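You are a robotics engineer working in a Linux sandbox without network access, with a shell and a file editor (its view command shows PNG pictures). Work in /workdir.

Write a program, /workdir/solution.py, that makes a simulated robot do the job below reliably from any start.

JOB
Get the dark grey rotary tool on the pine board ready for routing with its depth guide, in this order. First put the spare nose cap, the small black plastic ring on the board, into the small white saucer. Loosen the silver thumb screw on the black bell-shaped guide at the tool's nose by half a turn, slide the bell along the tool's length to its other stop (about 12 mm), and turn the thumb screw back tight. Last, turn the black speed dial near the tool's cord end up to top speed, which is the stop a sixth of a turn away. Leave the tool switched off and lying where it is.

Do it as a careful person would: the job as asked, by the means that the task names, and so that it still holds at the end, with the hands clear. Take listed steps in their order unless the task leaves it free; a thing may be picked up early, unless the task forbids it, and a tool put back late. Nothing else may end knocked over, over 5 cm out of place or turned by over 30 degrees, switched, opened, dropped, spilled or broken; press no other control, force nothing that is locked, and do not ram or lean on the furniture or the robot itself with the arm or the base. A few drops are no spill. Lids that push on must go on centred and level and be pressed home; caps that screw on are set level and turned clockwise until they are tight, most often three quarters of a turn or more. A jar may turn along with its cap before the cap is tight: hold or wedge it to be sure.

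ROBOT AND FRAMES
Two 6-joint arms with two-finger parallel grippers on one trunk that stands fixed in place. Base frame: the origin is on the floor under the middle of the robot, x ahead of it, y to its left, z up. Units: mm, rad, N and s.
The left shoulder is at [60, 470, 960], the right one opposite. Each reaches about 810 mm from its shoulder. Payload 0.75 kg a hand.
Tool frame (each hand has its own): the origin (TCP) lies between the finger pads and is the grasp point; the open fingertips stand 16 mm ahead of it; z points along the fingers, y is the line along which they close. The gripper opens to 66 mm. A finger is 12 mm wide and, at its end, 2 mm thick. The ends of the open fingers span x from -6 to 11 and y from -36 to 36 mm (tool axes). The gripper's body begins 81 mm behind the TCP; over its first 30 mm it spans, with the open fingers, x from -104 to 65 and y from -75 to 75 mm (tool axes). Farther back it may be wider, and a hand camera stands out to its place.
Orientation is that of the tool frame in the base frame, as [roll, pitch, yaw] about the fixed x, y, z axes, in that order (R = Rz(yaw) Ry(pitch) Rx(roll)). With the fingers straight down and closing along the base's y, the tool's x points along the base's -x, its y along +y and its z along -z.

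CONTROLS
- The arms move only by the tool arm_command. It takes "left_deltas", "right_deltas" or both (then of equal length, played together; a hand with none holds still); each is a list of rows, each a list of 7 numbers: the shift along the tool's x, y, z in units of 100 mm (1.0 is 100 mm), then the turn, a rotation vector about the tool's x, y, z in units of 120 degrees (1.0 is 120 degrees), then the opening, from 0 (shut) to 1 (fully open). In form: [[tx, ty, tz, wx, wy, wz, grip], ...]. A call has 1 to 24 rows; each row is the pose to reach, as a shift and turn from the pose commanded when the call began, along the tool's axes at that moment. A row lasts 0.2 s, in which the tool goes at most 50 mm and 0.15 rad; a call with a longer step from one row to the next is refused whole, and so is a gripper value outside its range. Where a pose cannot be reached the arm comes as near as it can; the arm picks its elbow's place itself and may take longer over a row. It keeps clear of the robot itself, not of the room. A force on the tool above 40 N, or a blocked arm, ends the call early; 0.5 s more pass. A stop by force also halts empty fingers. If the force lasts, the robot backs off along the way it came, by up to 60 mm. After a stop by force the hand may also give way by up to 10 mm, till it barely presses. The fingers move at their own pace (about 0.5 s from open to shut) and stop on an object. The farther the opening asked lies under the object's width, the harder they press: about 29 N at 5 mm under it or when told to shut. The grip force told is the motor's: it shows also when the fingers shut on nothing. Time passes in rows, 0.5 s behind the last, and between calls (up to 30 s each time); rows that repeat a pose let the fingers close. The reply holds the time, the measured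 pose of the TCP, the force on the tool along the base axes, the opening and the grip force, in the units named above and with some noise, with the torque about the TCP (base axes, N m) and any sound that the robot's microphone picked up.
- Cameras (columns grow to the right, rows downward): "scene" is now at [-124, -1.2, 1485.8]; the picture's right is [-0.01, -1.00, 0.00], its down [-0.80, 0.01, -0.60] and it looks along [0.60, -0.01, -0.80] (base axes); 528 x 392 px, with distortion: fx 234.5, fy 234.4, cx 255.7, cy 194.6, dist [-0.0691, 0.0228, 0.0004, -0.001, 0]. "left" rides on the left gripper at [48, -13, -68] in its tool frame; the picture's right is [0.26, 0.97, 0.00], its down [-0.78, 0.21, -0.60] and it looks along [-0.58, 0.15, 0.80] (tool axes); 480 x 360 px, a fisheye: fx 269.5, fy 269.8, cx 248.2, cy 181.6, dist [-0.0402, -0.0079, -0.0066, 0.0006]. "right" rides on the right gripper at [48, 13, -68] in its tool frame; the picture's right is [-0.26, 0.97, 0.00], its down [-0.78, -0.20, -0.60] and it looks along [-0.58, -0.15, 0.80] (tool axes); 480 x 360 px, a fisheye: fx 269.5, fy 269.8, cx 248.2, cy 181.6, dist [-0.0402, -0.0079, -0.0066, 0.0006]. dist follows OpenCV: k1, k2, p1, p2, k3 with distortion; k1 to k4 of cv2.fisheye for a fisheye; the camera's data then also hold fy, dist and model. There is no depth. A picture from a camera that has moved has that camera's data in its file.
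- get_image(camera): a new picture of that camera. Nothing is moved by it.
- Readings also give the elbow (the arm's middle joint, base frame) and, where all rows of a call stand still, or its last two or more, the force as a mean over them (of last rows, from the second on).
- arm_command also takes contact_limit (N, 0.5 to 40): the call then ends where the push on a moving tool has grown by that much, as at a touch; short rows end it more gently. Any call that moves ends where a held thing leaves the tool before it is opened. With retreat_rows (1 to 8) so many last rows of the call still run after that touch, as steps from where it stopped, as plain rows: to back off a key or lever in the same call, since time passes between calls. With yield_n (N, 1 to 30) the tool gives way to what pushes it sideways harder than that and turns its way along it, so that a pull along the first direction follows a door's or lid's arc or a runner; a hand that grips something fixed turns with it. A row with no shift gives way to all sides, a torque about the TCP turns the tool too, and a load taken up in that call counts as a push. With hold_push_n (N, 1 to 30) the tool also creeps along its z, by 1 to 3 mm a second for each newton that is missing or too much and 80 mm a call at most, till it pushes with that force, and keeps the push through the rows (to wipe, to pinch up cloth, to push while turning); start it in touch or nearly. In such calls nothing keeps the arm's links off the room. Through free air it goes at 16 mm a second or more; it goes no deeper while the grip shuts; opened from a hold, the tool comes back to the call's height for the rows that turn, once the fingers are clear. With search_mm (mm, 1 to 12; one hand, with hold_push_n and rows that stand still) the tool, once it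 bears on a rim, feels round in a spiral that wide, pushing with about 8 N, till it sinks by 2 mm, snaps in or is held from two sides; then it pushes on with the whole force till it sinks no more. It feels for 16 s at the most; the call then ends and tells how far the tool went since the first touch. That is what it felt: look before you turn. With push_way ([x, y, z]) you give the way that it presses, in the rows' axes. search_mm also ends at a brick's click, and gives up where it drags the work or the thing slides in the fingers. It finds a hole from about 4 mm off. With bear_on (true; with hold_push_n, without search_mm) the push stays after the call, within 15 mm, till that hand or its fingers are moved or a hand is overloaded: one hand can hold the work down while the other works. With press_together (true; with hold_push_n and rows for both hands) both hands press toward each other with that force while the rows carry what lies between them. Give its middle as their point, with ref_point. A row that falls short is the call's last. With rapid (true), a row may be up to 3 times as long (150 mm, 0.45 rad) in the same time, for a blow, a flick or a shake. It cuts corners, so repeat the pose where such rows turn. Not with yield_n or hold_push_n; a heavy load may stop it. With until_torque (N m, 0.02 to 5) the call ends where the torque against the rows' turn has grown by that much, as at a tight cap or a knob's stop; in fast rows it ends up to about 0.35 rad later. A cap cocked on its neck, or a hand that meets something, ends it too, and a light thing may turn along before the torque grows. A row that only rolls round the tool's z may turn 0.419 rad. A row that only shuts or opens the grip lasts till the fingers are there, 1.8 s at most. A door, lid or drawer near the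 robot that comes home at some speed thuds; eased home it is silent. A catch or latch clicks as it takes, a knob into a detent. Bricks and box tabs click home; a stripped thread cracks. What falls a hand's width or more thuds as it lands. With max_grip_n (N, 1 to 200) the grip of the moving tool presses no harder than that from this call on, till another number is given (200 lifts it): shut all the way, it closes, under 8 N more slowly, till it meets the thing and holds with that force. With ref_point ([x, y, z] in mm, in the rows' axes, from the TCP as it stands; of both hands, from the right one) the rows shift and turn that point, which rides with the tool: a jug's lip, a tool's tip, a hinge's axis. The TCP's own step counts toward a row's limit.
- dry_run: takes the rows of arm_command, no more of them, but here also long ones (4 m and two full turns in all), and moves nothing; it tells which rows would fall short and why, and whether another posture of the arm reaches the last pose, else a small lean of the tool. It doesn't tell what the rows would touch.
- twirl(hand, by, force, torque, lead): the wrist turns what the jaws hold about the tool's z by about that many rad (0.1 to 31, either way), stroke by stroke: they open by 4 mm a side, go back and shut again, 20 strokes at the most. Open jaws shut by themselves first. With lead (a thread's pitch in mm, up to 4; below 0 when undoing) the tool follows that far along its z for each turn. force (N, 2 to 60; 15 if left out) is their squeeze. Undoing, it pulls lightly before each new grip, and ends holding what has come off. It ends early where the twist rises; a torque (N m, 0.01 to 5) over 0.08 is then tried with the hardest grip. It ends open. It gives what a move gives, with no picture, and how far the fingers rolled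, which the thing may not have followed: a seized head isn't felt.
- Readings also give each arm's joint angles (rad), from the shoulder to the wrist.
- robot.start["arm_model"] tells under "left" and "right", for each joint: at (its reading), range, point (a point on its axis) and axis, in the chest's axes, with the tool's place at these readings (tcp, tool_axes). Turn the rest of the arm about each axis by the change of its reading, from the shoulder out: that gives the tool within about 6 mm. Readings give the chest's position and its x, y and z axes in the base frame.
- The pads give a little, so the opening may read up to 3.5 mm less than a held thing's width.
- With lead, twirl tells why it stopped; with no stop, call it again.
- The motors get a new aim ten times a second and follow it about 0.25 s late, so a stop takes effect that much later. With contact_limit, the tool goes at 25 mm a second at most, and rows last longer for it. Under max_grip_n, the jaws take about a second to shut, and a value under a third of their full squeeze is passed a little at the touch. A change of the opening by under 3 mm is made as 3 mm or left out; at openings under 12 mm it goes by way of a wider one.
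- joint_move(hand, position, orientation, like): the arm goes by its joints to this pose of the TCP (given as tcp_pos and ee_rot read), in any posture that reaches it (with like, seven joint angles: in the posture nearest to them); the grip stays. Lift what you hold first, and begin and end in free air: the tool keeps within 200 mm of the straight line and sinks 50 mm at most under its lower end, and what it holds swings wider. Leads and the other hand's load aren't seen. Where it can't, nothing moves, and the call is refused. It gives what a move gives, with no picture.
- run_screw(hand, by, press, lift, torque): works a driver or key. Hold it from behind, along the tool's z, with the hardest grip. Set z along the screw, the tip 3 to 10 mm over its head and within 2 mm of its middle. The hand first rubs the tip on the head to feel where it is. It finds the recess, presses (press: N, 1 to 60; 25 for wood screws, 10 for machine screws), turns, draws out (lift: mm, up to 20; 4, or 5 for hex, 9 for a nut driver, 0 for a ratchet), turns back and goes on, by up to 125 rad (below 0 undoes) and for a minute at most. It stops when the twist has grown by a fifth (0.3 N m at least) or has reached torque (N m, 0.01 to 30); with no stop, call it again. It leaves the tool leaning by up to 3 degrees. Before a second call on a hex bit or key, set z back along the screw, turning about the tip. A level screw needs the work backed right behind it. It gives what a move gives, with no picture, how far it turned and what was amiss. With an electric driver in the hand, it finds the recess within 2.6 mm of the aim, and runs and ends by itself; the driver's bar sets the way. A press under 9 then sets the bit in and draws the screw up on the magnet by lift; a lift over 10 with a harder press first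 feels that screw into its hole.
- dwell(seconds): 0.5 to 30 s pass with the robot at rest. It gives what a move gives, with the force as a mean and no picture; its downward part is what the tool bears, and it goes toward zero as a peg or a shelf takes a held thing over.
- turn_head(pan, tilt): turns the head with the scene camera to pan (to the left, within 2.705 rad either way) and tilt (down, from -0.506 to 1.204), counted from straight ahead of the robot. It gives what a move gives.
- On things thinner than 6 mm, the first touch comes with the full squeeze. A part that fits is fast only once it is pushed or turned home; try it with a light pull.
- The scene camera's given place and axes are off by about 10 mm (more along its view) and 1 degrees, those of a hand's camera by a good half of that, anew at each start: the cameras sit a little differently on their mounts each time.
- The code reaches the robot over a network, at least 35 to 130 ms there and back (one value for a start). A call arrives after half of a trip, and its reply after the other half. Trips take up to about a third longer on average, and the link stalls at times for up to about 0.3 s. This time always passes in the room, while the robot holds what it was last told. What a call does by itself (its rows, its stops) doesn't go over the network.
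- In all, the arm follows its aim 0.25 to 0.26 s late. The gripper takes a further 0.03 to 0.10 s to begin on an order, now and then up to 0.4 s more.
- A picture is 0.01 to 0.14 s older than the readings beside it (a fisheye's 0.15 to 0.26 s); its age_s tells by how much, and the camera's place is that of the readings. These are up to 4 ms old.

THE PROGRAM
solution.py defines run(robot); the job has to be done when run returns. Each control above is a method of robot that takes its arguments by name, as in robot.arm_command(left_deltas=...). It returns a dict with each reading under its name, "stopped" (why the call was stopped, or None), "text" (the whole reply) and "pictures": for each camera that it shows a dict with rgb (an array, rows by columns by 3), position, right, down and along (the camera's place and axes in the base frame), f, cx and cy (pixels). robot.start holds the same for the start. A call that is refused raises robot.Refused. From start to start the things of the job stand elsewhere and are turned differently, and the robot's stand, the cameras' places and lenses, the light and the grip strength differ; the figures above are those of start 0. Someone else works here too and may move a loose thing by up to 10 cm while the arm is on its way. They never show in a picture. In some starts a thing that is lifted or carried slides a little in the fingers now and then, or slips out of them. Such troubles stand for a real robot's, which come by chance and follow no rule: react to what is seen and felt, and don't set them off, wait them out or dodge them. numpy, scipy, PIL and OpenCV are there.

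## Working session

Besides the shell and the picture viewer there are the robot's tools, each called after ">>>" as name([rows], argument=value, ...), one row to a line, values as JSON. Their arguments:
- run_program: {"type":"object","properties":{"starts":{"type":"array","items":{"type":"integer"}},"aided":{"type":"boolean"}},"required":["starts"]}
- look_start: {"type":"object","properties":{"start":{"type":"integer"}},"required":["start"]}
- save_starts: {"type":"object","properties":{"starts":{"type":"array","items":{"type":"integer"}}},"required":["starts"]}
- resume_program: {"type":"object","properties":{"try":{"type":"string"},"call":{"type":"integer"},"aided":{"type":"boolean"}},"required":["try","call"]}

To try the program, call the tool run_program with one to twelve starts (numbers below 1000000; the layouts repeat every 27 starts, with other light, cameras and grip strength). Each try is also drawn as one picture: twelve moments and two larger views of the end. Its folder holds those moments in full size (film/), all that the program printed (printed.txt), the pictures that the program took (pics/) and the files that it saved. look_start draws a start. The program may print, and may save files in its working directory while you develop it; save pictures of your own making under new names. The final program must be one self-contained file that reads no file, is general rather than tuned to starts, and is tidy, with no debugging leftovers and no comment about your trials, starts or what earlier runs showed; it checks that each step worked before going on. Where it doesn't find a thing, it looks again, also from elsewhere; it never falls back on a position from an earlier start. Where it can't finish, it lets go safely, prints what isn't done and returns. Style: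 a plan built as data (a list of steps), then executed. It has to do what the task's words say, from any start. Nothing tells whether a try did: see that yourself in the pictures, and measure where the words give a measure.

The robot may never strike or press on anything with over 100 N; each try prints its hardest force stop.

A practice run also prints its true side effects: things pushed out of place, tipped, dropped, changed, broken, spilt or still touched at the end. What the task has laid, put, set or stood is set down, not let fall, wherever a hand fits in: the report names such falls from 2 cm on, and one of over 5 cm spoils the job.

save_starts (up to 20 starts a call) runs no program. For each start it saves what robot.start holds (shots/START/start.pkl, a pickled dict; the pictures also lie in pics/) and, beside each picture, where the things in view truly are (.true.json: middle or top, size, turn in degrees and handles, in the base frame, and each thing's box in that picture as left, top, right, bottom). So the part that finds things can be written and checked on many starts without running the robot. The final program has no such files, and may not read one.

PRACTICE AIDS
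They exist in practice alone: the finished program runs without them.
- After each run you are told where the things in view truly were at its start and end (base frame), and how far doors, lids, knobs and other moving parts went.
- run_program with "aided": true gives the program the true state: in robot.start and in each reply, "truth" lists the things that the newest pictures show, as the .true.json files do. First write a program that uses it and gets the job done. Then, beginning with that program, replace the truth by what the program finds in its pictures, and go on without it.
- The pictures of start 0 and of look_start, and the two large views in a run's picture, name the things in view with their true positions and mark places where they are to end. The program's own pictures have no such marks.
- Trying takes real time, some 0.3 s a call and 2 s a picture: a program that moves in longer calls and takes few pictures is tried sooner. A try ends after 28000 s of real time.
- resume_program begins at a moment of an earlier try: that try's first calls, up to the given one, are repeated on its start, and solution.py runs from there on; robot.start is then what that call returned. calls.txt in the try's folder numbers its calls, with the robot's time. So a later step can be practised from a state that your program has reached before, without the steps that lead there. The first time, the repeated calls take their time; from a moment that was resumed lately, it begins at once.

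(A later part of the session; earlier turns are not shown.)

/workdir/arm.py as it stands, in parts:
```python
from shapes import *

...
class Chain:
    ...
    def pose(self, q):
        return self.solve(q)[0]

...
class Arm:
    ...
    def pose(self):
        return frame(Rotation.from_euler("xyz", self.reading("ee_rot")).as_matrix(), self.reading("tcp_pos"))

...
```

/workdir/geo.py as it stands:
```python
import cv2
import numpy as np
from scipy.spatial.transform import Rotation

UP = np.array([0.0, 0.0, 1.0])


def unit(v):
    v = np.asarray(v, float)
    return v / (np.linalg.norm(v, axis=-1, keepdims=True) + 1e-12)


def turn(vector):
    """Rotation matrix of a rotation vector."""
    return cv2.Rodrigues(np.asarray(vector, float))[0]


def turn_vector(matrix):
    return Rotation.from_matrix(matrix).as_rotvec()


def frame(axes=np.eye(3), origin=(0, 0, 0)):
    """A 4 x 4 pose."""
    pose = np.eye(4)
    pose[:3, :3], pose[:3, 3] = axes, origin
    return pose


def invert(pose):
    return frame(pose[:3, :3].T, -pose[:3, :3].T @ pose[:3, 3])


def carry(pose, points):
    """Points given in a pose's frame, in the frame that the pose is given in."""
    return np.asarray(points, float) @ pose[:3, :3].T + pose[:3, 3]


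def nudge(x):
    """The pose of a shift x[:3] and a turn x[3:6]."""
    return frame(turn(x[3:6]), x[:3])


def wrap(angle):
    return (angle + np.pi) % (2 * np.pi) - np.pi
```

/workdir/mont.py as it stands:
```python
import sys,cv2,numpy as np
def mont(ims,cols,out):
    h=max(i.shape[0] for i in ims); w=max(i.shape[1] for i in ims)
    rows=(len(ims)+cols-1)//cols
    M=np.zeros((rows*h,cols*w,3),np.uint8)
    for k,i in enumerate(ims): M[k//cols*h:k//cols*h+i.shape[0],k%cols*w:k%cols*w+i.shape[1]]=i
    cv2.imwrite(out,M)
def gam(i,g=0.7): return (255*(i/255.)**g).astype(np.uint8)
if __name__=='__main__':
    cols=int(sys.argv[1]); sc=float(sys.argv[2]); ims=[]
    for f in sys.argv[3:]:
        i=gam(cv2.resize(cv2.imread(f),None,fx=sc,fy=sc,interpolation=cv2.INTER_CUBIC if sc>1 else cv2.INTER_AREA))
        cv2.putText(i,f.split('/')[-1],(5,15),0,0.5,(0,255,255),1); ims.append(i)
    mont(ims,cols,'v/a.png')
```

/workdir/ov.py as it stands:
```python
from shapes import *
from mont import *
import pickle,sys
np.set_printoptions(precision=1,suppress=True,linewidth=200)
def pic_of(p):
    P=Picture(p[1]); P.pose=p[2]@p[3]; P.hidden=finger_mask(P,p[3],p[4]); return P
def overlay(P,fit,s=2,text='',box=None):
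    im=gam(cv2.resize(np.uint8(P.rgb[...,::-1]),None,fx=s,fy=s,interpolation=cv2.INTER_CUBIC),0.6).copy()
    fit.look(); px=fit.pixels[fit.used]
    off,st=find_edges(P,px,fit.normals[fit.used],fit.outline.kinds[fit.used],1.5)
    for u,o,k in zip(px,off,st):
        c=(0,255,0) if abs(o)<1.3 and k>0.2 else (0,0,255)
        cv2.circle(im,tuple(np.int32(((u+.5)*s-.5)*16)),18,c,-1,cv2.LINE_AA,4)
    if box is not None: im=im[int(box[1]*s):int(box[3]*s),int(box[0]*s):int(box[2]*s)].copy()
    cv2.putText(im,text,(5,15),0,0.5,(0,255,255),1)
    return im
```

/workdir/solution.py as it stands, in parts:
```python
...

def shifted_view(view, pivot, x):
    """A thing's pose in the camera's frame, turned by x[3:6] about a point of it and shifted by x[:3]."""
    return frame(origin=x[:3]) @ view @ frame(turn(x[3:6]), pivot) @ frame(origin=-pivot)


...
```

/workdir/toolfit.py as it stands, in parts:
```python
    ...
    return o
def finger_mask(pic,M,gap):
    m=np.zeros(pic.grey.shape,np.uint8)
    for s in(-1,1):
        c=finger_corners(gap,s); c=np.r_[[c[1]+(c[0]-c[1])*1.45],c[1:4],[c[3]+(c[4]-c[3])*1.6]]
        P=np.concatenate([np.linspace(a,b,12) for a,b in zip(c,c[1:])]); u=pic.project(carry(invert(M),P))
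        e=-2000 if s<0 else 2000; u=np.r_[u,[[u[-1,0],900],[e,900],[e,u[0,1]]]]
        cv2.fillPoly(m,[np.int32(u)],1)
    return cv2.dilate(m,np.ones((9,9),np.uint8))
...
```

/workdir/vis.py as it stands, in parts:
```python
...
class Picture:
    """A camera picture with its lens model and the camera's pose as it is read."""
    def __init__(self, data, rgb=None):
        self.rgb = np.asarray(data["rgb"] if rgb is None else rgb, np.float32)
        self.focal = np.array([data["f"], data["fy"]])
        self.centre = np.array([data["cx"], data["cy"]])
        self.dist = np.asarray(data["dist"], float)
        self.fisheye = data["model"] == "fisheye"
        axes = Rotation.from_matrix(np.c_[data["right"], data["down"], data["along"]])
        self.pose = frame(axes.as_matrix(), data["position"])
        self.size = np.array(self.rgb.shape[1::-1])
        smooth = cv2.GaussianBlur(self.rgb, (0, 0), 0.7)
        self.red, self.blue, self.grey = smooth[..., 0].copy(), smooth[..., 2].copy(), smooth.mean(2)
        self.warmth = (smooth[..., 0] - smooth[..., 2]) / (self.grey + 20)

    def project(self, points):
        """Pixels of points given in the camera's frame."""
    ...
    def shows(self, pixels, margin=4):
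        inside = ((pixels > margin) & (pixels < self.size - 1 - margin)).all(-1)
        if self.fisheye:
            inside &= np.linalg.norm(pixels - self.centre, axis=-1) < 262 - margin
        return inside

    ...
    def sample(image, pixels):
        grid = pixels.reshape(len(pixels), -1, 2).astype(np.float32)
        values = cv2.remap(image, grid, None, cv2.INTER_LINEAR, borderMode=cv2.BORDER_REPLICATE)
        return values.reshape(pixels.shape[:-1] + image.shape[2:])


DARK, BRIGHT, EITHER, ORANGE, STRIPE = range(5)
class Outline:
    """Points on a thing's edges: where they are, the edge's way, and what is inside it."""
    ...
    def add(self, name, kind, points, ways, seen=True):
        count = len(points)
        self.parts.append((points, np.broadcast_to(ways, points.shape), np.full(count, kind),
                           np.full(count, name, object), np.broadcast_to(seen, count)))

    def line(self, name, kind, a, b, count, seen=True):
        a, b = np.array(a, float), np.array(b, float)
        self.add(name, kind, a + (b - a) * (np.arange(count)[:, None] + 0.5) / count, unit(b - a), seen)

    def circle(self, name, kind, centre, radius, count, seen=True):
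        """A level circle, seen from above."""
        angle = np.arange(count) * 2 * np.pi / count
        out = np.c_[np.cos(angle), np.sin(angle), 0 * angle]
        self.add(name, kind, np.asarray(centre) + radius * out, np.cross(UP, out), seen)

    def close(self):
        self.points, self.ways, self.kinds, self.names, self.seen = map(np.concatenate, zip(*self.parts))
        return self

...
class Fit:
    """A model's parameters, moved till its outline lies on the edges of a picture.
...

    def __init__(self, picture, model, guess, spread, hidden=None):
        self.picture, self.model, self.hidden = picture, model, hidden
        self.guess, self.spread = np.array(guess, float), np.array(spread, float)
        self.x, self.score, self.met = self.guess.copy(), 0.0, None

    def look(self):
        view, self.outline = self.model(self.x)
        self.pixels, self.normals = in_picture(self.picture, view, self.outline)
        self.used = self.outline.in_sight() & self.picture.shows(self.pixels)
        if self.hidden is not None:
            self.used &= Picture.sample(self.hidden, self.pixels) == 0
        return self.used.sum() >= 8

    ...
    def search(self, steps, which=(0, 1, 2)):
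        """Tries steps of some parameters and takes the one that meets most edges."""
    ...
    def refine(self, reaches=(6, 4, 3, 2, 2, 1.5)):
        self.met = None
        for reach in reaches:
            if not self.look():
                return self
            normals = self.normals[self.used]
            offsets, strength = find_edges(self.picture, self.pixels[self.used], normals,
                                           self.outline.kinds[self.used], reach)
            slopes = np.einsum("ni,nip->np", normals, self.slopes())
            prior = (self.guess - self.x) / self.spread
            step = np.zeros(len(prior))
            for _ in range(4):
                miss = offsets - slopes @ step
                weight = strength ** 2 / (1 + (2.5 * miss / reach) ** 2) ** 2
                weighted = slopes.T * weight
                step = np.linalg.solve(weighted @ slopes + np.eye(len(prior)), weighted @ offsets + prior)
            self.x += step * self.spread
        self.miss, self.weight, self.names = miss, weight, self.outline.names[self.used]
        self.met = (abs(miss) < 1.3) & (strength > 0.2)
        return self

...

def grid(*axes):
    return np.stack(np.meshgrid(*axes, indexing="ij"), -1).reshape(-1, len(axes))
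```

```bash
cd /workdir && cp shapes.py shapes_old.py && cat > shapes.py <<'E'
from hand import *

# The rotary tool's own frame: x along its axis toward the nose, z toward the side with the
# controls, the origin on the axis under the thumb screw while the bell is at its rear stop.
NOSE = np.array([1.0, 0.0, 0.0])
BELL_TRAVEL = 12.0
AXIS_HEIGHT, AXIS_SLOPE = 30.0, 0.03
# Profiles and lines round the axis: x, radius.
BODY = np.array([[-182, 10.0], [-178, 17.9], [-172, 22.2], [-162, 24.2], [-150, 24.9], [-135, 25.2], [-120, 25.4],
                 [-105, 25.1], [-90, 24.5], [-80, 24.4], [-70, 23.2], [-60, 19.8], [-50, 17.5], [-39, 16.4]])
NECK = np.array([[-37, 15.8], [-19, 15.4], [-18, 16.6], [-9.6, 16.8]])
BELL = np.array([[-9.1, 18.5], [8.1, 18.9], [29.9, 28.1], [30, 32.0], [34.1, 31.5]])
SEAMS = np.array([[-37.9, 16.2], [-18.5, 16.3], [-9.6, 15.6]])
STRIPE_RING, BELL_MOUTH = np.array([-79.8, 24.5]), np.array([34.1, 21.8])
# Upright round controls: x, radius, foot, top.
SCREW = np.array([0, 7.3, 27.0, 32.7])
BUTTON = np.array([-29.5, 4.1, 15, 18.9])
DIAL = np.array([-146.0, 10.2, 23.6, 34.7])
# Level rectangles: front, back, half width, height. The switch is the one at "off".
SWITCH, BOSS = np.array([-103.7, -120.0, 6.8, 26.0]), np.array([13.3, -6.9, 5.7, 23.6])
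DIAL_MARK = np.array([[-129.5, 0, 25.6], [-133.5, 0, 25.6]])


def inside_tool(points, slide):
    x, y, z = np.moveaxis(points, -1, 0)
    body = np.interp(x, *np.r_[[[-210, 4], [-183, 7]], BODY, NECK, [[-7, 14], [8, 14]]].T, left=0, right=0)
    inside = np.hypot(y, z) < np.maximum(body, np.interp(x - slide, *BELL.T, left=0, right=0))
    for centre, radius, _, top in (SCREW + [slide, 0, 0, 0], DIAL):
        inside |= (np.hypot(x - centre, y) < radius) & (z > 0) & (z < top)
    return inside


def add_contour(outline, name, eye, points, ways, outward):
    """Adds points of a dark thing's contour, with their ways turned so that the inside is opposite to outward."""
    flip = (np.cross(ways, eye - points) * outward).sum(1, keepdims=True) < 0
    outline.add(name, DARK, points, np.where(flip, -ways, ways))


def add_flanks(outline, name, eye, profile, count):
    """The two sides, as seen from the eye, of a body turned about the x axis."""
    share = (np.arange(count)[:, None, None] + 0.5) / count
    run = np.diff(profile, axis=0)
    x, radius = (profile[:-1] + share * run).reshape(-1, 2).T
    slope = np.tile(run[:, 1] / run[:, 0], count)
    half = np.arccos(np.clip((radius - slope * (x - eye[0])) / np.hypot(*eye[1:]), -1, 1))
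    for angle in np.arctan2(eye[2], eye[1]) + np.array([-half, half]):
        out = np.c_[0 * x, np.cos(angle), np.sin(angle)]
        add_contour(outline, name, eye, x[:, None] * NOSE + radius[:, None] * out,
                    unit(NOSE + slope[:, None] * out), out)


def add_rectangle(outline, name, kind, front, back, half, height):
    corners = [(front, half, height), (back, half, height), (back, -half, height), (front, -half, height)]
    for k in range(4):
        outline.line(name, kind, corners[k - 1], corners[k], 5)


def tool_outline(eye, slide):
    """The rotary tool's edges as seen from a point in its own frame, with the bell slid out by slide."""
    outline, bell = Outline(), BELL + [slide, 0]
    for profile, count in ((BODY, 3), (NECK[:2], 5), (NECK[2:], 2)):
        add_flanks(outline, "body", eye, profile, count)
    add_flanks(outline, "bell", eye, bell[:3], 5)
    out = np.roll(compass_rose(40), 1, axis=1)
    ways, near = np.cross(NOSE, out), out @ unit(eye * [0, 1, 1]) > 0.55
    for x, radius in bell[3:]:
        add_contour(outline, "bell", eye, x * NOSE + radius * out, ways, out)
    contours = sum(len(part[0]) for part in outline.parts)
    rings = [("body", STRIPE, STRIPE_RING, near), *(("neck", EITHER, seam, near) for seam in SEAMS),
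             ("bell", EITHER, bell[0], near), ("bell", EITHER, bell[-1], near),
             ("bell", EITHER, BELL_MOUTH + [slide, 0], eye[0] > BELL_MOUTH[0] + 25)]
    for name, kind, (x, radius), seen in rings:
        outline.add(name, kind, x * NOSE + radius * out, ways, seen)
    for name, (x, radius, foot, top) in (("screw", SCREW + [slide, 0, 0, 0]), ("dial", DIAL)):
        outline.circle(name, EITHER, [x, 0, top], radius, 32)
        outline.circle(name, EITHER, [x, 0, foot], radius, 24)
    outline.circle("neck", BRIGHT, [BUTTON[0], 0, BUTTON[3]], BUTTON[1], 12)
    outline.line("dial", STRIPE, *DIAL_MARK, 4)
    add_rectangle(outline, "switch", ORANGE, *SWITCH)
    add_rectangle(outline, "bell", EITHER, *BOSS + [slide, slide, 0, 0])
    outline.close()

    def in_sight():
        sight = unit(eye - outline.points)
        spots = outline.points + 0.7 * unit(np.cross(outline.ways, sight))
        spots[contours:] = outline.points[contours:] + 0.3 * UP
        steps = np.r_[-np.arange(1, 60, 2.5), np.arange(2, 60, 2.5)]
        blocked = inside_tool(spots[:, None] + steps[:, None] * sight[:, None], slide)
        blocked[contours:, steps < 0] = False
        return outline.seen & ~blocked.any(1)

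    outline.in_sight = in_sight
    return outline


def shifted_view(view, pivot, x):
    """A thing's pose in the camera's frame, turned by x[3:6] about a point of it and shifted by x[:3]."""
    return frame(origin=x[:3]) @ view @ frame(turn(x[3:6]), pivot) @ frame(origin=-pivot)


def fit_tool(picture, pose, slides, pivot, doubt, swings=(0,), sliding=False):
    """Fits the rotary tool to a picture: the fit, the tool's pose and the bell's slide.

    The pose is guessed to within doubt (mm) at pivot; each of slides and swings is tried as a beginning.
    """
    view = invert(picture.pose) @ pose

    def model(x):
        moved = shifted_view(view, pivot, x)
        return moved, tool_outline(invert(moved)[:3, 3], x[6])

    across = np.linspace(-2 * doubt, 2 * doubt, int(3 * doubt) | 1)
    steps = grid(across, across, [-doubt, 0, doubt])
    spread = [doubt] * 3 + [min(0.007 * doubt, 0.06)] * 3 + [2 if sliding else 0.01]
    fits = [Fit(picture, model, [0] * 5 + [swing, slide], spread).search(steps) for swing in swings for slide in slides]
    reaches = (12, 8, 6, 4) * (doubt > 4) + (5, 3, 2, 1.5)
    fit = max((fit.refine(reaches) for fit in sorted(fits, key=lambda fit: -fit.score)[:3]), key=Fit.share)
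    return fit, picture.pose @ model(fit.x)[0], fit.x[6]


def dial_face(picture, pose):
    """The pale figures on top of the speed dial, redrawn as seen from straight above."""
    steps = np.arange(-12, 12.1, 0.25)
    places = grid(steps, steps, [0]).reshape(len(steps), -1, 3)
    pixels = picture.project(carry(invert(picture.pose) @ pose, places + [DIAL[0], 0, DIAL[3]]))
    face = np.log(picture.sample(picture.grey, pixels) + 10)
    figures = cv2.morphologyEx(face, cv2.MORPH_TOPHAT, np.ones((9, 9), np.uint8))
    figures = np.minimum(figures, np.percentile(figures, 95)) * (np.linalg.norm(places, axis=-1) < DIAL[1] - 0.7)
    return np.float32(figures - cv2.GaussianBlur(figures, (0, 0), 5))


def face_turn(before, after):
    """By how much a face has turned counter-clockwise, or None where the two do not match."""
    middle, matches = (len(before) - 1) / 2, {}
    for degrees in range(-20, 100, 2):
        turned = cv2.warpAffine(before, cv2.getRotationMatrix2D((middle, middle), degrees, 1), before.shape)
        matches[degrees] = cv2.matchTemplate(after, turned[10:-10, 10:-10], cv2.TM_CCOEFF_NORMED).max()
    best = max(matches, key=matches.get)
    return np.radians(best) if matches[best] > 0.45 else None
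E
cat > find.py <<'E'
from shapes import *


class Overhead:
    """A picture redrawn as the map of a level plane, reach mm round a centre."""

    def __init__(self, picture, centre, reach, cell):
        steps = np.arange(-reach, reach + 0.1, cell)
        self.cell, self.places = cell, centre + grid(steps, steps, [0]).reshape(len(steps), -1, 3)
        pixels = picture.project(carry(invert(picture.pose), self.places))
        blur = 0.4 * cell * picture.focal[0] / np.linalg.norm(centre - picture.pose[:3, 3])
        rgb = np.log(picture.sample(cv2.GaussianBlur(picture.rgb, (0, 0), blur), pixels) + 8)
        rgb[~picture.shows(pixels)] = np.nan
        red, _, blue = np.moveaxis(rgb, -1, 0)
        self.white, self.black, self.cold = 2 * blue - red, blue - 2 * red, blue - red

    def contrast(self, image, insides, outsides):
        """For each cell, how clearly (up to 1) the image is higher at the inside offsets than at the outside ones."""
        offsets = np.round(np.stack([insides, outsides], 1)[..., :2] / self.cell).astype(int)
        pad, size = abs(offsets).max(), len(image)
        padded = np.pad(image, pad, constant_values=np.nan)
        total, seen = np.zeros((2, size, size), np.float32)
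        for (i, j), (k, l) in offsets + pad:
            step = np.tanh(2 * (padded[i:i + size, j:j + size] - padded[k:k + size, l:l + size]))
            total += np.nan_to_num(step)
            seen += np.isfinite(step)
        return total / np.maximum(seen, 0.6 * len(offsets))

    def peaks(self, scores, least, apart):
        """The cells of the best few separate scores."""
        scores, cells = scores.copy(), []
        while len(cells) < 4 and scores.max() > least:
            cells.append(np.unravel_index(scores.argmax(), scores.shape))
            scores[np.linalg.norm(self.places - self.places[cells[-1]], axis=-1) < apart] = 0
        return cells


def tool_candidates(picture, centre, reach):
    """Likely poses of the rotary tool, best first, with its axis in the level of centre."""
    plan, middle = Overhead(picture, centre, reach + 130, 4), -75 * NOSE
    x = np.array([-165, -140, -115, -90, -55, -42, -30, -15, 22, 30.0])
    radius = np.interp(x, *np.r_[BODY, NECK, BELL].T)
    insides = np.r_[np.c_[x, 0.6 * radius], np.c_[x, -0.6 * radius], [[-170, 12], [-170, -12], [24, 15], [24, -15]]]
    outsides = np.r_[np.c_[x, 1.4 * radius + 7], np.c_[x, -1.4 * radius - 7], [[-200, 20], [-200, -20], [56, 15], [56, -15]]]
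    insides, outsides = (np.c_[points, 0 * points[:, 0]] - middle for points in (insides, outsides))
    turns = [turn(angle * UP) for angle in np.arange(48) * np.pi / 24]
    scores = np.array([plan.contrast(plan.black, insides @ axes.T, outsides @ axes.T) for axes in turns])
    poses = []
    for cell in plan.peaks(scores.max(0), 0.5, 80):
        best = scores[(slice(None), *cell)].argmax()
        for axes in (turns[best], turns[best - 24]):
            axes = axes @ turn([0, -AXIS_SLOPE, 0])
            poses.append(frame(axes, plan.places[cell] - axes @ middle - AXIS_SLOPE * middle[0] * UP))
    return poses


class Round:
    """A round thing that stands on the board. Its place is the middle of its top."""

    def __init__(self, name, colour, height, radii, circles):
        self.name, self.colour, self.height, self.radii = name, colour, height, radii
        self.outline = Outline()
        for kind, radius, below in circles:
            self.outline.circle(name, kind, -below * UP, radius, 48)
        self.outline.close()

    def candidates(self, picture, centre, reach):
        """Likely places, best first, in the level of centre."""
        inner, outer = self.radii
        plan = Overhead(picture, centre, reach + outer, 2)
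        scores = plan.contrast(getattr(plan, self.colour), inner * compass_rose(24), outer * compass_rose(24))
        scores[np.linalg.norm(plan.places - centre, axis=-1) > reach] = 0
        return [plan.places[cell] for cell in plan.peaks(scores, 0.45, 1.5 * outer)]

    def measure(self, picture, place, doubt):
        """The thing's exact place near a guessed one whose height is known to within doubt; None if it isn't there."""
        view = invert(picture.pose) @ frame(origin=place)
        ray = unit(view[:3, 3])
        side = unit(np.cross([0, 1, 0], ray))
        shifts = np.c_[side, np.cross(ray, side), ray]

        def model(x):
            return frame(origin=shifts @ x[:3]) @ view @ frame(turn([x[3], x[4], 0])), self.outline

        across = np.arange(-6, 6.1, 0.75)
        fit = Fit(picture, model, np.zeros(5), [5, 5, doubt, 0.04, 0.04])
        fit.search(grid(across, across, np.linspace(-2 * doubt, 2 * doubt, 9))).refine()
        self.fit = fit
        return (picture.pose @ model(fit.x)[0])[:3, 3] if fit.share() > 0.6 and fit.met.sum() > 14 else None


CAP = Round("nose cap", "black", 13.5, (9, 21), [(DARK, 13.5, 2.5), (EITHER, 9.0, 0)])
SAUCER = Round("saucer", "white", 30.0, (33, 52), [(BRIGHT, 42.0, 0.5)])
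E
python3 - <<'E'
s=open('/workdir/geo.py').read()
s+='''

def compass(vector):
    return np.arctan2(vector[1], vector[0])


def heading(angle):
    return np.stack([np.cos(angle), np.sin(angle), 0 * angle], -1)


def compass_rose(count):
    return heading(np.arange(count) * 2 * np.pi / count)


def grid(*axes):
    return np.stack(np.meshgrid(*axes, indexing="ij"), -1).reshape(-1, len(axes))
'''
open('/workdir/geo.py','w').write(s)
s=open('/workdir/vis.py').read()
s=s[:s.index("\n\ndef grid")]
s=s.replace("""        angle = np.arange(count) * 2 * np.pi / count
        out = np.c_[np.cos(angle), np.sin(angle), 0 * angle]
""","        out = compass_rose(count)\n")
s=s.replace("""    def __init__(self, picture, model, guess, spread, hidden=None):
        self.picture, self.model, self.hidden = picture, model, hidden
""","""    def __init__(self, picture, model, guess, spread):
        self.picture, self.model = picture, model
""")
s=s.replace("""        if self.hidden is not None:
            self.used &= Picture.sample(self.hidden, self.pixels) == 0
""","")
s=s.replace("""        inside = ((pixels > margin) & (pixels < self.size - 1 - margin)).all(-1)
""","""        inside = ((pixels > margin) & (pixels < self.size - 1 - margin)).all(-1)
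        inside &= self.sample(self.hidden, pixels) == 0
""")
s=s.replace("""        smooth = cv2.GaussianBlur(self.rgb""","""        self.hidden = np.zeros(self.rgb.shape[:2], np.uint8)
        smooth = cv2.GaussianBlur(self.rgb""")
s=s.replace("grid = pixels.reshape","rows = pixels.reshape").replace("cv2.remap(image, grid,","cv2.remap(image, rows,")
s=s.replace("weight = strength ** 2 / (1","weight = 0.4 * strength ** 2 / (1")
s=s.replace("        self.miss, self.weight, self.names = miss, weight, self.outline.names[self.used]\n","        self.names = self.outline.names[self.used]\n")
open('/workdir/vis.py','w').write(s)
o=open('/workdir/shapes_old.py').read()
s=open('/workdir/hand.py').read()+"\n\n"+o[o.index("def finger_mask"):o.index("def shifted_view")].rstrip()+"\n"
open('/workdir/hand.py','w').write(s)
E
sed -i 's/^from shapes import \*/from find import */' ov.py arm.py
cat > tf.py <<'E'
from ov import *
import time
for run in ['019_start1','019_start3','019_start17','019_start13','019_start5','019_start10']:
    pics,_,_=pickle.load(open(f'runs/{run}/log.pkl','rb')); p=pics[0]; P=Picture(p[1]); T=p[5]; print(run)
    S=np.array(T['rotary tool']['centre'])+[0,-109,4]
    t=time.time(); c=tool_candidates(P,np.array([500,0,810.]),350)
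    print('  tool',[((x[:3,3]-S).round().tolist(),round(np.degrees(compass(x[:3,0])))) for x in c],'%.1fs'%(time.time()-t))
    for th,n in((CAP,'nose cap'),(SAUCER,'oil saucer')):
        top=np.r_[T[n]['centre'][:2],779+th.height]
        print('  ',n,[(x-top)[:2].round().tolist() for x in th.candidates(P,np.r_[carry(c[0],[-40,0,0])[:2],top[2]],300)])
    for i,p in enumerate(pics[1:],1):
        P=pic_of(p); th,n=(CAP,'nose cap') if i<6 else (SAUCER,'oil saucer')
        top=np.r_[pics[-1][5][n]['centre'][:2],779+th.height]
        c=th.candidates(P,top,130); o=[]
        for x in c:
            m=th.measure(P,x,10); o.append('%s->%s %.2f'%((x-top)[:2].round(),None if m is None else (m-top).round(1),th.fit.share()))
        print('    ',i,' | '.join(o))
E
python3 tf.py
```

```text
019_start1
  tool [([12.0, 12.0, 5.0], -90), ([12.0, 162.0, 5.0], 90), ([18.0, 97.0, 5.0], -83), ([-2.0, 245.0, 5.0], 98), ([78.0, 249.0, 5.0], 98), ([98.0, 101.0, 5.0], -83), ([6.0, 53.0, 5.0], 98), ([26.0, -95.0, 5.0], -83)] 0.2s
   nose cap [[4.0, 12.0], [-4.0, 272.0], [-94.0, 414.0], [-46.0, 276.0]]
   oil saucer [[16.0, 7.0], [146.0, -329.0], [-58.0, 105.0], [244.0, -127.0]]
     1 [5. 3.]->[7.9 2.4 7.8] 0.77 | [-15.  89.]->None 0.38 | [-97.  11.]->None 0.31 | [  63. -113.]->None 0.42
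     2 [1. 3.]->[3.8 3.2 8. ] 0.86 | [-55.  73.]->None 0.48 | [-105.   -1.]->None 0.36 | [ 57. -97.]->None 0.25
     3 [-1.  3.]->[1.  4.2 8. ] 0.97 | [-59. 115.]->None 0.53 | [-47.  73.]->None 0.50 | [  47. -107.]->None 0.28
     4 [-5.  5.]->[-1.5  5.1  6.9] 0.99 | [-63.  73.]->None 0.51 | [ 31. -63.]->None 0.41 | [-13. -73.]->None 0.19
     5 [-7.  5.]->[-3.5  5.2  5.7] 0.92 | [-57.  75.]->None 0.23 | [ 17. -69.]->None 0.28 | [67. 85.]->None 0.30
     6 [-28.  88.]->[-28.1  82.8  -0.4] 0.96 | [124. -14.]->None 0.19
     7 [-36.  84.]->[-37.   74.9   5.9] 0.86
     8 [ 4. 18.]->None 0.51 | [-86.  66.]->None 0.03
019_start3
  tool [([-22.0, 2.0, 5.0], -90), ([-22.0, 152.0, 5.0], 90), ([-33.0, 69.0, 5.0], 105), ([5.0, -75.0, 5.0], -75), ([-8.0, 231.0, 5.0], 82), ([-28.0, 83.0, 5.0], -98), ([-25.0, 366.0, 5.0], 30), ([-155.0, 292.0, 5.0], -150)] 0.2s
   nose cap [[-24.0, 8.0], [-28.0, -138.0], [-92.0, -138.0], [-74.0, 82.0]]
   oil saucer [[61.0, -107.0], [-15.0, 1.0], [161.0, 73.0], [85.0, 151.0]]
     1 [ -7. -13.]->[ -3.8 -12.5   5.5] 0.86 | [-49.  61.]->[-46.3  63.8   1.8] 0.61 | [-25.  91.]->None 0.45 | [61. 77.]->None 0.36
     2 [-7. -9.]->[-3.8 -9.8  4.9] 0.93 | [-33.  69.]->None 0.58 | [-61.  95.]->None 0.45 | [  39. -123.]->None 0.32
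     3 [-7. -7.]->[-3.1 -7.6  4.6] 1.00 | [-19. -95.]->None 0.22 | [-45.  61.]->None 0.42 | [ 29. -77.]->None 0.29
     4 [-7. -5.]->[-2.7 -6.2  3.7] 0.99 | [ 23. -79.]->None 0.24 | [-55. 107.]->[-53.2 107.8   0.8] 0.61 | [-49.  61.]->None 0.40
     5 [-7. -5.]->[-2.5 -5.4  2.9] 0.94 | [-51.  67.]->None 0.41 | [63. 57.]->None 0.45 | [ 11. -73.]->None 0.28
     6 [0. 0.]->[ 1.1 -7.4  2. ] 1.00 | [102. -64.]->None 0.18
     7 [  4. -14.]->[ 1.2 -6.4  1. ] 1.00 | [ 86. -56.]->None 0.18
     8 [  4. -14.]->[ 1.3 -5.3  1.3] 1.00
019_start17
  tool [([16.0, 14.0, 5.0], -90), ([16.0, 164.0, 5.0], 90), ([18.0, 95.0, 5.0], -83), ([-2.0, 243.0, 5.0], 98), ([10.0, 39.0, 5.0], 98), ([30.0, -109.0, 5.0], -83), ([-229.0, 264.0, 5.0], -158), ([-91.0, 322.0, 5.0], 22)] 0.2s
   nose cap [[10.0, 8.0], [0.0, 272.0], [-42.0, 86.0], [-82.0, -138.0]]
   oil saucer [[9.0, 10.0], [121.0, -280.0], [-79.0, 146.0], [233.0, -90.0]]
     1 [ -3. -13.]->[  1.3 -12.7   4.1] 0.81 | [-31.  61.]->[-29.8  66.8   2.7] 0.71 | [-107.  -17.]->None 0.39 | [-55.  83.]->None 0.52
     2 [-1. -7.]->[-0.6 -7.8  3.7] 0.96 | [-49.  69.]->None 0.54 | [-47. 117.]->None 0.47 | [-17.  87.]->None 0.35
     3 [-7. -5.]->[-3.1 -4.1  3.6] 0.98 | [-49.  59.]->None 0.51 | [ 21. -75.]->None 0.31 | [  29. -107.]->None 0.32
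     4 [-9. -3.]->[-4.5 -0.9  2.2] 0.98 | [-53. 101.]->None 0.59 | [ 13. -79.]->None 0.30 | [-53.  61.]->None 0.42
     5 [-11.  -1.]->[-6.1  0.5  1.7] 0.85 | [ -1. -71.]->None 0.29 | [-61.  63.]->None 0.58 | [-47. 121.]->[-47.9 123.    2.7] 0.79
     6 [60. 36.]->None 0.37
     7 [-2. -8.]->[ 0.7  1.8 -5. ] 0.94 | [ 38. 104.]->None 0.26 | [126. -24.]->None 0.31
     8 [-6. -8.]->[-2.2  2.7 -5.2] 0.88 | [32. 92.]->None 0.29
019_start13
  tool [([-26.0, 12.0, 5.0], -90), ([-26.0, 162.0, 5.0], 90), ([-28.0, 77.0, 5.0], 98), ([-8.0, -71.0, 5.0], -83), ([-12.0, 245.0, 5.0], 82), ([-32.0, 97.0, 5.0], -98), ([-239.0, -234.0, 5.0], -112), ([-181.0, -96.0, 5.0], 68)] 0.2s
   nose cap [[-28.0, 20.0], [-38.0, 266.0], [-64.0, 314.0], [-98.0, -106.0]]
   oil saucer [[-15.0, 19.0], [187.0, 295.0], [101.0, 51.0], [177.0, -27.0]]
     1 [-3.  1.]->[-4.4 -1.2  3. ] 0.77 | [-111.    5.]->None 0.38 | [ 47. -91.]->None 0.31 | [57. 97.]->None 0.38
     2 [-7. -3.]->[-4.2 -2.4  5.5] 0.89 | [-55.  75.]->[-50.9  76.6   1.1] 0.63 | [ -19. -127.]->None 0.45 | [ 49. -71.]->None 0.37
     3 [-3. -3.]->[-3.5 -2.5  6.2] 0.88 | [-13. -87.]->None 0.31 | [-41.  69.]->None 0.47 | [ 31. -69.]->None 0.38
     4 [-7. -3.]->[-2.9 -2.4  5.3] 0.86 | [-47.  65.]->None 0.38 | [-19. -83.]->None 0.24 | [ 35. -73.]->None 0.35
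     5 [-7. -3.]->[-3.2 -2.5  4.5] 0.84 | [-47.  67.]->None 0.29 | [-59. 111.]->[-52.6 111.7  -1.6] 0.71 | [ 23. -67.]->None 0.29
     6 [  2. -10.]->[ 0.5 -2.2  1. ] 1.00 | [114.  52.]->None 0.26
     7 [  2. -10.]->[ 0.1 -1.9  0.2] 1.00 | [106.  62.]->None 0.38
     8 [  0. -10.]->[-0.4 -1.4  0.7] 0.95
019_start5
  tool [([0.0, 10.0, 5.0], -90), ([0.0, 160.0, 5.0], 90), ([6.0, 99.0, 5.0], -83), ([-14.0, 247.0, 5.0], 98), ([-2.0, 75.0, 5.0], 98), ([18.0, -73.0, 5.0], -83), ([-195.0, -275.0, 5.0], -105), ([-157.0, -131.0, 5.0], 75)] 0.2s
   nose cap [[2.0, 6.0], [10.0, -138.0], [-54.0, 84.0], [-52.0, -136.0]]
   oil saucer [[5.0, 10.0], [111.0, -194.0], [121.0, 126.0], [213.0, -10.0]]
     1 [ -7. -19.]->[ -2.1 -18.9   2.4] 0.85 | [-47.  55.]->None 0.51 | [-107.   -7.]->None 0.35 | [  45. -113.]->None 0.34
     2 [ -5. -15.]->[ -1.1 -14.8   2.8] 0.96 | [-25.  67.]->None 0.43 | [ 45. -81.]->None 0.43 | [63. 71.]->None 0.29
     3 [ -5. -11.]->[ -1.7 -11.1   3.5] 0.99 | [-55.  57.]->None 0.36 | [-11. -95.]->None 0.29 | [ 43. -75.]->None 0.34
     4 [-5. -9.]->[-1.2 -8.1  3.2] 0.98 | [ 37. -73.]->None 0.32 | [-43.  59.]->None 0.44 | [  35. -125.]->None 0.26
     5 [-5. -7.]->[-1.1 -6.9  2.1] 0.99 | [-49.  59.]->None 0.52 | [  25. -107.]->None 0.31 | [57. 63.]->None 0.25
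     6 [ 2. -6.]->[  4.5 -13.3  -0. ] 1.00 | [126.  30.]->None 0.19
     7 [  6. -18.]->[  3.8 -10.9   0.5] 0.95
     8 [  8. -16.]->[  3.6 -10.1  -0.3] 0.91
019_start10
  tool [([10.0, 16.0, 5.0], -90), ([10.0, 166.0, 5.0], 90), ([7.0, 51.0, 5.0], 105), ([45.0, -93.0, 5.0], -75), ([12.0, 97.0, 5.0], -83), ([-8.0, 245.0, 5.0], 98), ([-61.0, 333.0, 5.0], -142), ([57.0, 425.0, 5.0], 38)] 0.2s
   nose cap [[10.0, 0.0], [-34.0, 312.0], [-4.0, 270.0], [-38.0, 126.0]]
   oil saucer [[6.0, 2.0], [106.0, -250.0], [126.0, 84.0], [218.0, -46.0]]
     1 [-1. -1.]->[ 4.  -1.3  7. ] 0.73 | [-43.  69.]->None 0.54 | [-103.    9.]->None 0.56 | [-51. 103.]->[-48.4 105.8   2.3] 0.73
     2 [ 3. -1.]->[-0.   0.8  8.5] 0.91 | [-41.  73.]->None 0.55 | [ -27. -121.]->None 0.35 | [ -9. 101.]->None 0.48
     3 [-1.  1.]->[-4.   1.9  8.1] 0.91 | [-45.  73.]->None 0.50 | [-13. 105.]->None 0.33 | [ 21. -75.]->None 0.38
     4 [-3.  1.]->[-6.1  3.1  6.6] 0.86 | [-55.  77.]->None 0.49 | [  7. -79.]->None 0.23 | [-15. 109.]->None 0.22
     5 [-1.  7.]->[-7.1  3.1  5.5] 0.76 | [-11. -73.]->None 0.31 | [-53.  83.]->[-53.8  81.9   4. ] 0.64 | [67. 73.]->None 0.51
     6 [8. 6.]->[-0.4  7.1  2.9] 1.00 | [120.  26.]->None 0.25 | [  76. -104.]->None 0.27
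     7 [-6. 14.]->[-3.8  7.1  2.5] 0.83 | [116.  36.]->None 0.34 | [ 90. -92.]->None 0.31
     8 [-8. 12.]->[-5.2  6.7  2.3] 0.86 | [ 90. -88.]->None 0.31
```

```bash
cd /workdir && python3 - <<'E'
s=open('find.py').read()
s=s.replace("""            step = np.tanh(2 * (padded[i:i + size, j:j + size] - padded[k:k + size, l:l + size]))
""","""            step = 2 * np.tanh(2.5 * np.maximum(padded[i:i + size, j:j + size] - padded[k:k + size, l:l + size], 0)) - 1
""")
s=s.replace("            scores[np.linalg.norm(self.places - self.places[cells[-1]]","            SC.append(round(float(scores.max()),2))\n            scores[np.linalg.norm(self.places - self.places[cells[-1]]")
s=s.replace("class Overhead:","SC=[]\nclass Overhead:")
s=s.replace("scores.max(0), 0.5, 80","scores.max(0), 0.1, 130").replace("scores, 0.45, 1.5","scores, 0.1, 1.5")
s=s.replace("""        across = np.arange(-6, 6.1, 0.75)
        fit = Fit(picture, model, np.zeros(5), [5, 5, doubt, 0.04, 0.04])
        fit.search(grid(across, across, np.linspace(-2 * doubt, 2 * doubt, 9))).refine()
""","""        across = np.linspace(-0.3, 0.3, 25) * self.radii[1]
        steps = grid(across, across, np.linspace(-2 * doubt, 2 * doubt, 9))
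        fit = Fit(picture, model, np.zeros(5), [8, 8, doubt, 0.04, 0.04]).search(steps).search(steps / 3).refine()
""").replace("(DARK, 13.5, 2.5), (EITHER, 9.0, 0)","(DARK, 13.65, 2.5), (EITHER, 9.1, 0)")
open('find.py','w').write(s)
E
cat > tf.py <<'E'
from ov import *
def sc():
    o=list(SC); SC.clear(); return o
for run in ['019_start1','019_start3','019_start17','019_start13','019_start5','019_start10']:
    pics,_,_=pickle.load(open(f'runs/{run}/log.pkl','rb')); p=pics[0]; P=Picture(p[1]); T=p[5]; print(run,end=' ')
    S=np.array(T['rotary tool']['centre'])+[0,-109,4]
    c=tool_candidates(P,np.array([500,0,810.]),350)
    print('tool',int(np.linalg.norm(c[0][:3,3]-S)),sc(),end='')
    for th,n in((CAP,'nose cap'),(SAUCER,'oil saucer')):
        top=np.r_[T[n]['centre'][:2],779+th.height]
        print(' ',n,[int(np.linalg.norm(x-top)) for x in th.candidates(P,np.r_[carry(c[0],[-40,0,0])[:2],top[2]],300)],sc(),end='')
    print()
    for i,p in enumerate(pics[1:],1):
        P=pic_of(p); th,n=(CAP,'nose cap') if i<6 else (SAUCER,'oil saucer')
        top=np.r_[pics[-1][5][n]['centre'][:2],779+th.height]
        c=th.candidates(P,top,130); o=[]
        for x,s in zip(c[:2],sc()):
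            m=th.measure(P,x,10); o.append('%.2f %s %.2f'%(s,'-' if m is None else int(np.linalg.norm(m-top)),th.fit.share()))
        print(' |',i,', '.join(o),end='')
    print()
E
python3 tf.py
```

```text
019_start1 tool 17 [0.95, 0.46, 0.39, 0.39]  nose cap [12, 272, 424, 279] [0.93, 0.79, 0.74, 0.67]  oil saucer [19, 359, 119, 275] [0.9, 0.75, 0.38, 0.33]
 | 1 0.96 11 0.75, 0.88 - 0.43 | 2 0.97 8 0.86, 0.75 - 0.48 | 3 0.98 8 0.97, 0.66 - 0.39 | 4 0.99 8 0.99, 0.71 - 0.42 | 5 0.98 7 0.92, 0.87 - 0.27 | 6 0.82 86 1.00, 0.34 - 0.19 | 7 0.85 83 0.86, 0.39 - 0.47 | 8 0.89 - 0.59, 0.15 - 0.03
019_start3 tool 22 [0.96, 0.34, 0.3, 0.3]  nose cap [25, 140, 165, 111] [0.91, 0.79, 0.75, 0.72]  oil saucer [123, 15, 178, 171] [0.57, 0.46, 0.24, 0.18]
 | 1 0.99 13 0.86, 0.96 79 0.61 | 2 0.99 10 0.92, 0.92 - 0.56 | 3 0.99 8 1.00, 0.76 - 0.26 | 4 0.99 6 0.99, 0.90 - 0.28 | 5 0.99 5 0.94, 0.77 - 0.41 | 6 0.82 7 1.00, 0.16 - 0.21 | 7 0.81 6 1.00, 0.30 - 0.19 | 8 0.73 5 1.00, 0.23 - 0.12
019_start17 tool 21 [0.96, 0.48, 0.42, 0.33]  nose cap [12, 272, 95, 160] [0.95, 0.9, 0.8, 0.74]  oil saucer [13, 305, 166, 249] [0.86, 0.39, 0.23, 0.23]
 | 1 0.99 12 0.83, 0.80 73 0.78 | 2 0.97 7 0.96, 0.59 - 0.50 | 3 0.98 4 0.98, 0.76 - 0.50 | 4 0.98 3 0.98, 0.82 114 0.60 | 5 0.99 5 0.83, 0.89 - 0.24 | 6 0.36 - 0.30, 0.20 - 0.00 | 7 0.93 5 0.94, 0.28 - 0.07 | 8 0.92 6 0.85, 0.44 - 0.30
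019_start13 tool 29 [0.95, 0.41, 0.37, 0.35]  nose cap [34, 268, 320, 144] [0.99, 0.91, 0.77, 0.65]  oil saucer [24, 349, 113, 222] [0.75, 0.38, 0.36, 0.23]
 | 1 0.99 4 0.78, 0.58 - 0.35 | 2 0.99 5 0.91, 0.67 91 0.61 | 3 0.99 5 0.88, 0.65 - 0.31 | 4 0.99 4 0.85, 0.77 - 0.40 | 5 0.99 4 0.86, 0.82 - 0.41 | 6 0.91 2 1.00, 0.49 - 0.26 | 7 0.93 1 1.00, 0.31 - 0.47 | 8 0.89 1 0.90, 0.25 - 0.35
019_start5 tool 11 [0.97, 0.42, 0.32, 0.32]  nose cap [8, 99, 138, 145] [0.92, 0.76, 0.75, 0.71]  oil saucer [11, 226, 177, 213] [0.81, 0.56, 0.31, 0.28]
 | 1 0.99 18 0.85, 0.96 - 0.59 | 2 0.99 14 0.96, 0.69 - 0.45 | 3 0.99 11 0.99, 0.75 - 0.33 | 4 1.00 8 0.98, 0.75 - 0.44 | 5 1.00 6 0.99, 0.98 - 0.51 | 6 0.95 14 1.00, 0.33 - 0.26 | 7 0.94 11 0.97, 0.27 - 0.07 | 8 0.90 10 0.94, 0.24 - 0.08
019_start10 tool 19 [0.95, 0.33, 0.3, 0.29]  nose cap [10, 131, 313, 270] [0.79, 0.65, 0.64, 0.64]  oil saucer [6, 270, 152, 222] [0.82, 0.64, 0.4, 0.29]
 | 1 0.98 7 0.72, 0.81 - 0.56 | 2 0.96 7 0.91, 0.77 - 0.55 | 3 0.98 7 0.91, 0.79 - 0.48 | 4 0.98 8 0.88, 0.77 - 0.49 | 5 0.99 8 0.77, 0.84 - 0.27 | 6 0.97 7 1.00, 0.37 - 0.27 | 7 0.94 8 0.83, 0.45 - 0.27 | 8 0.85 8 0.81, 0.23 - 0.00
```

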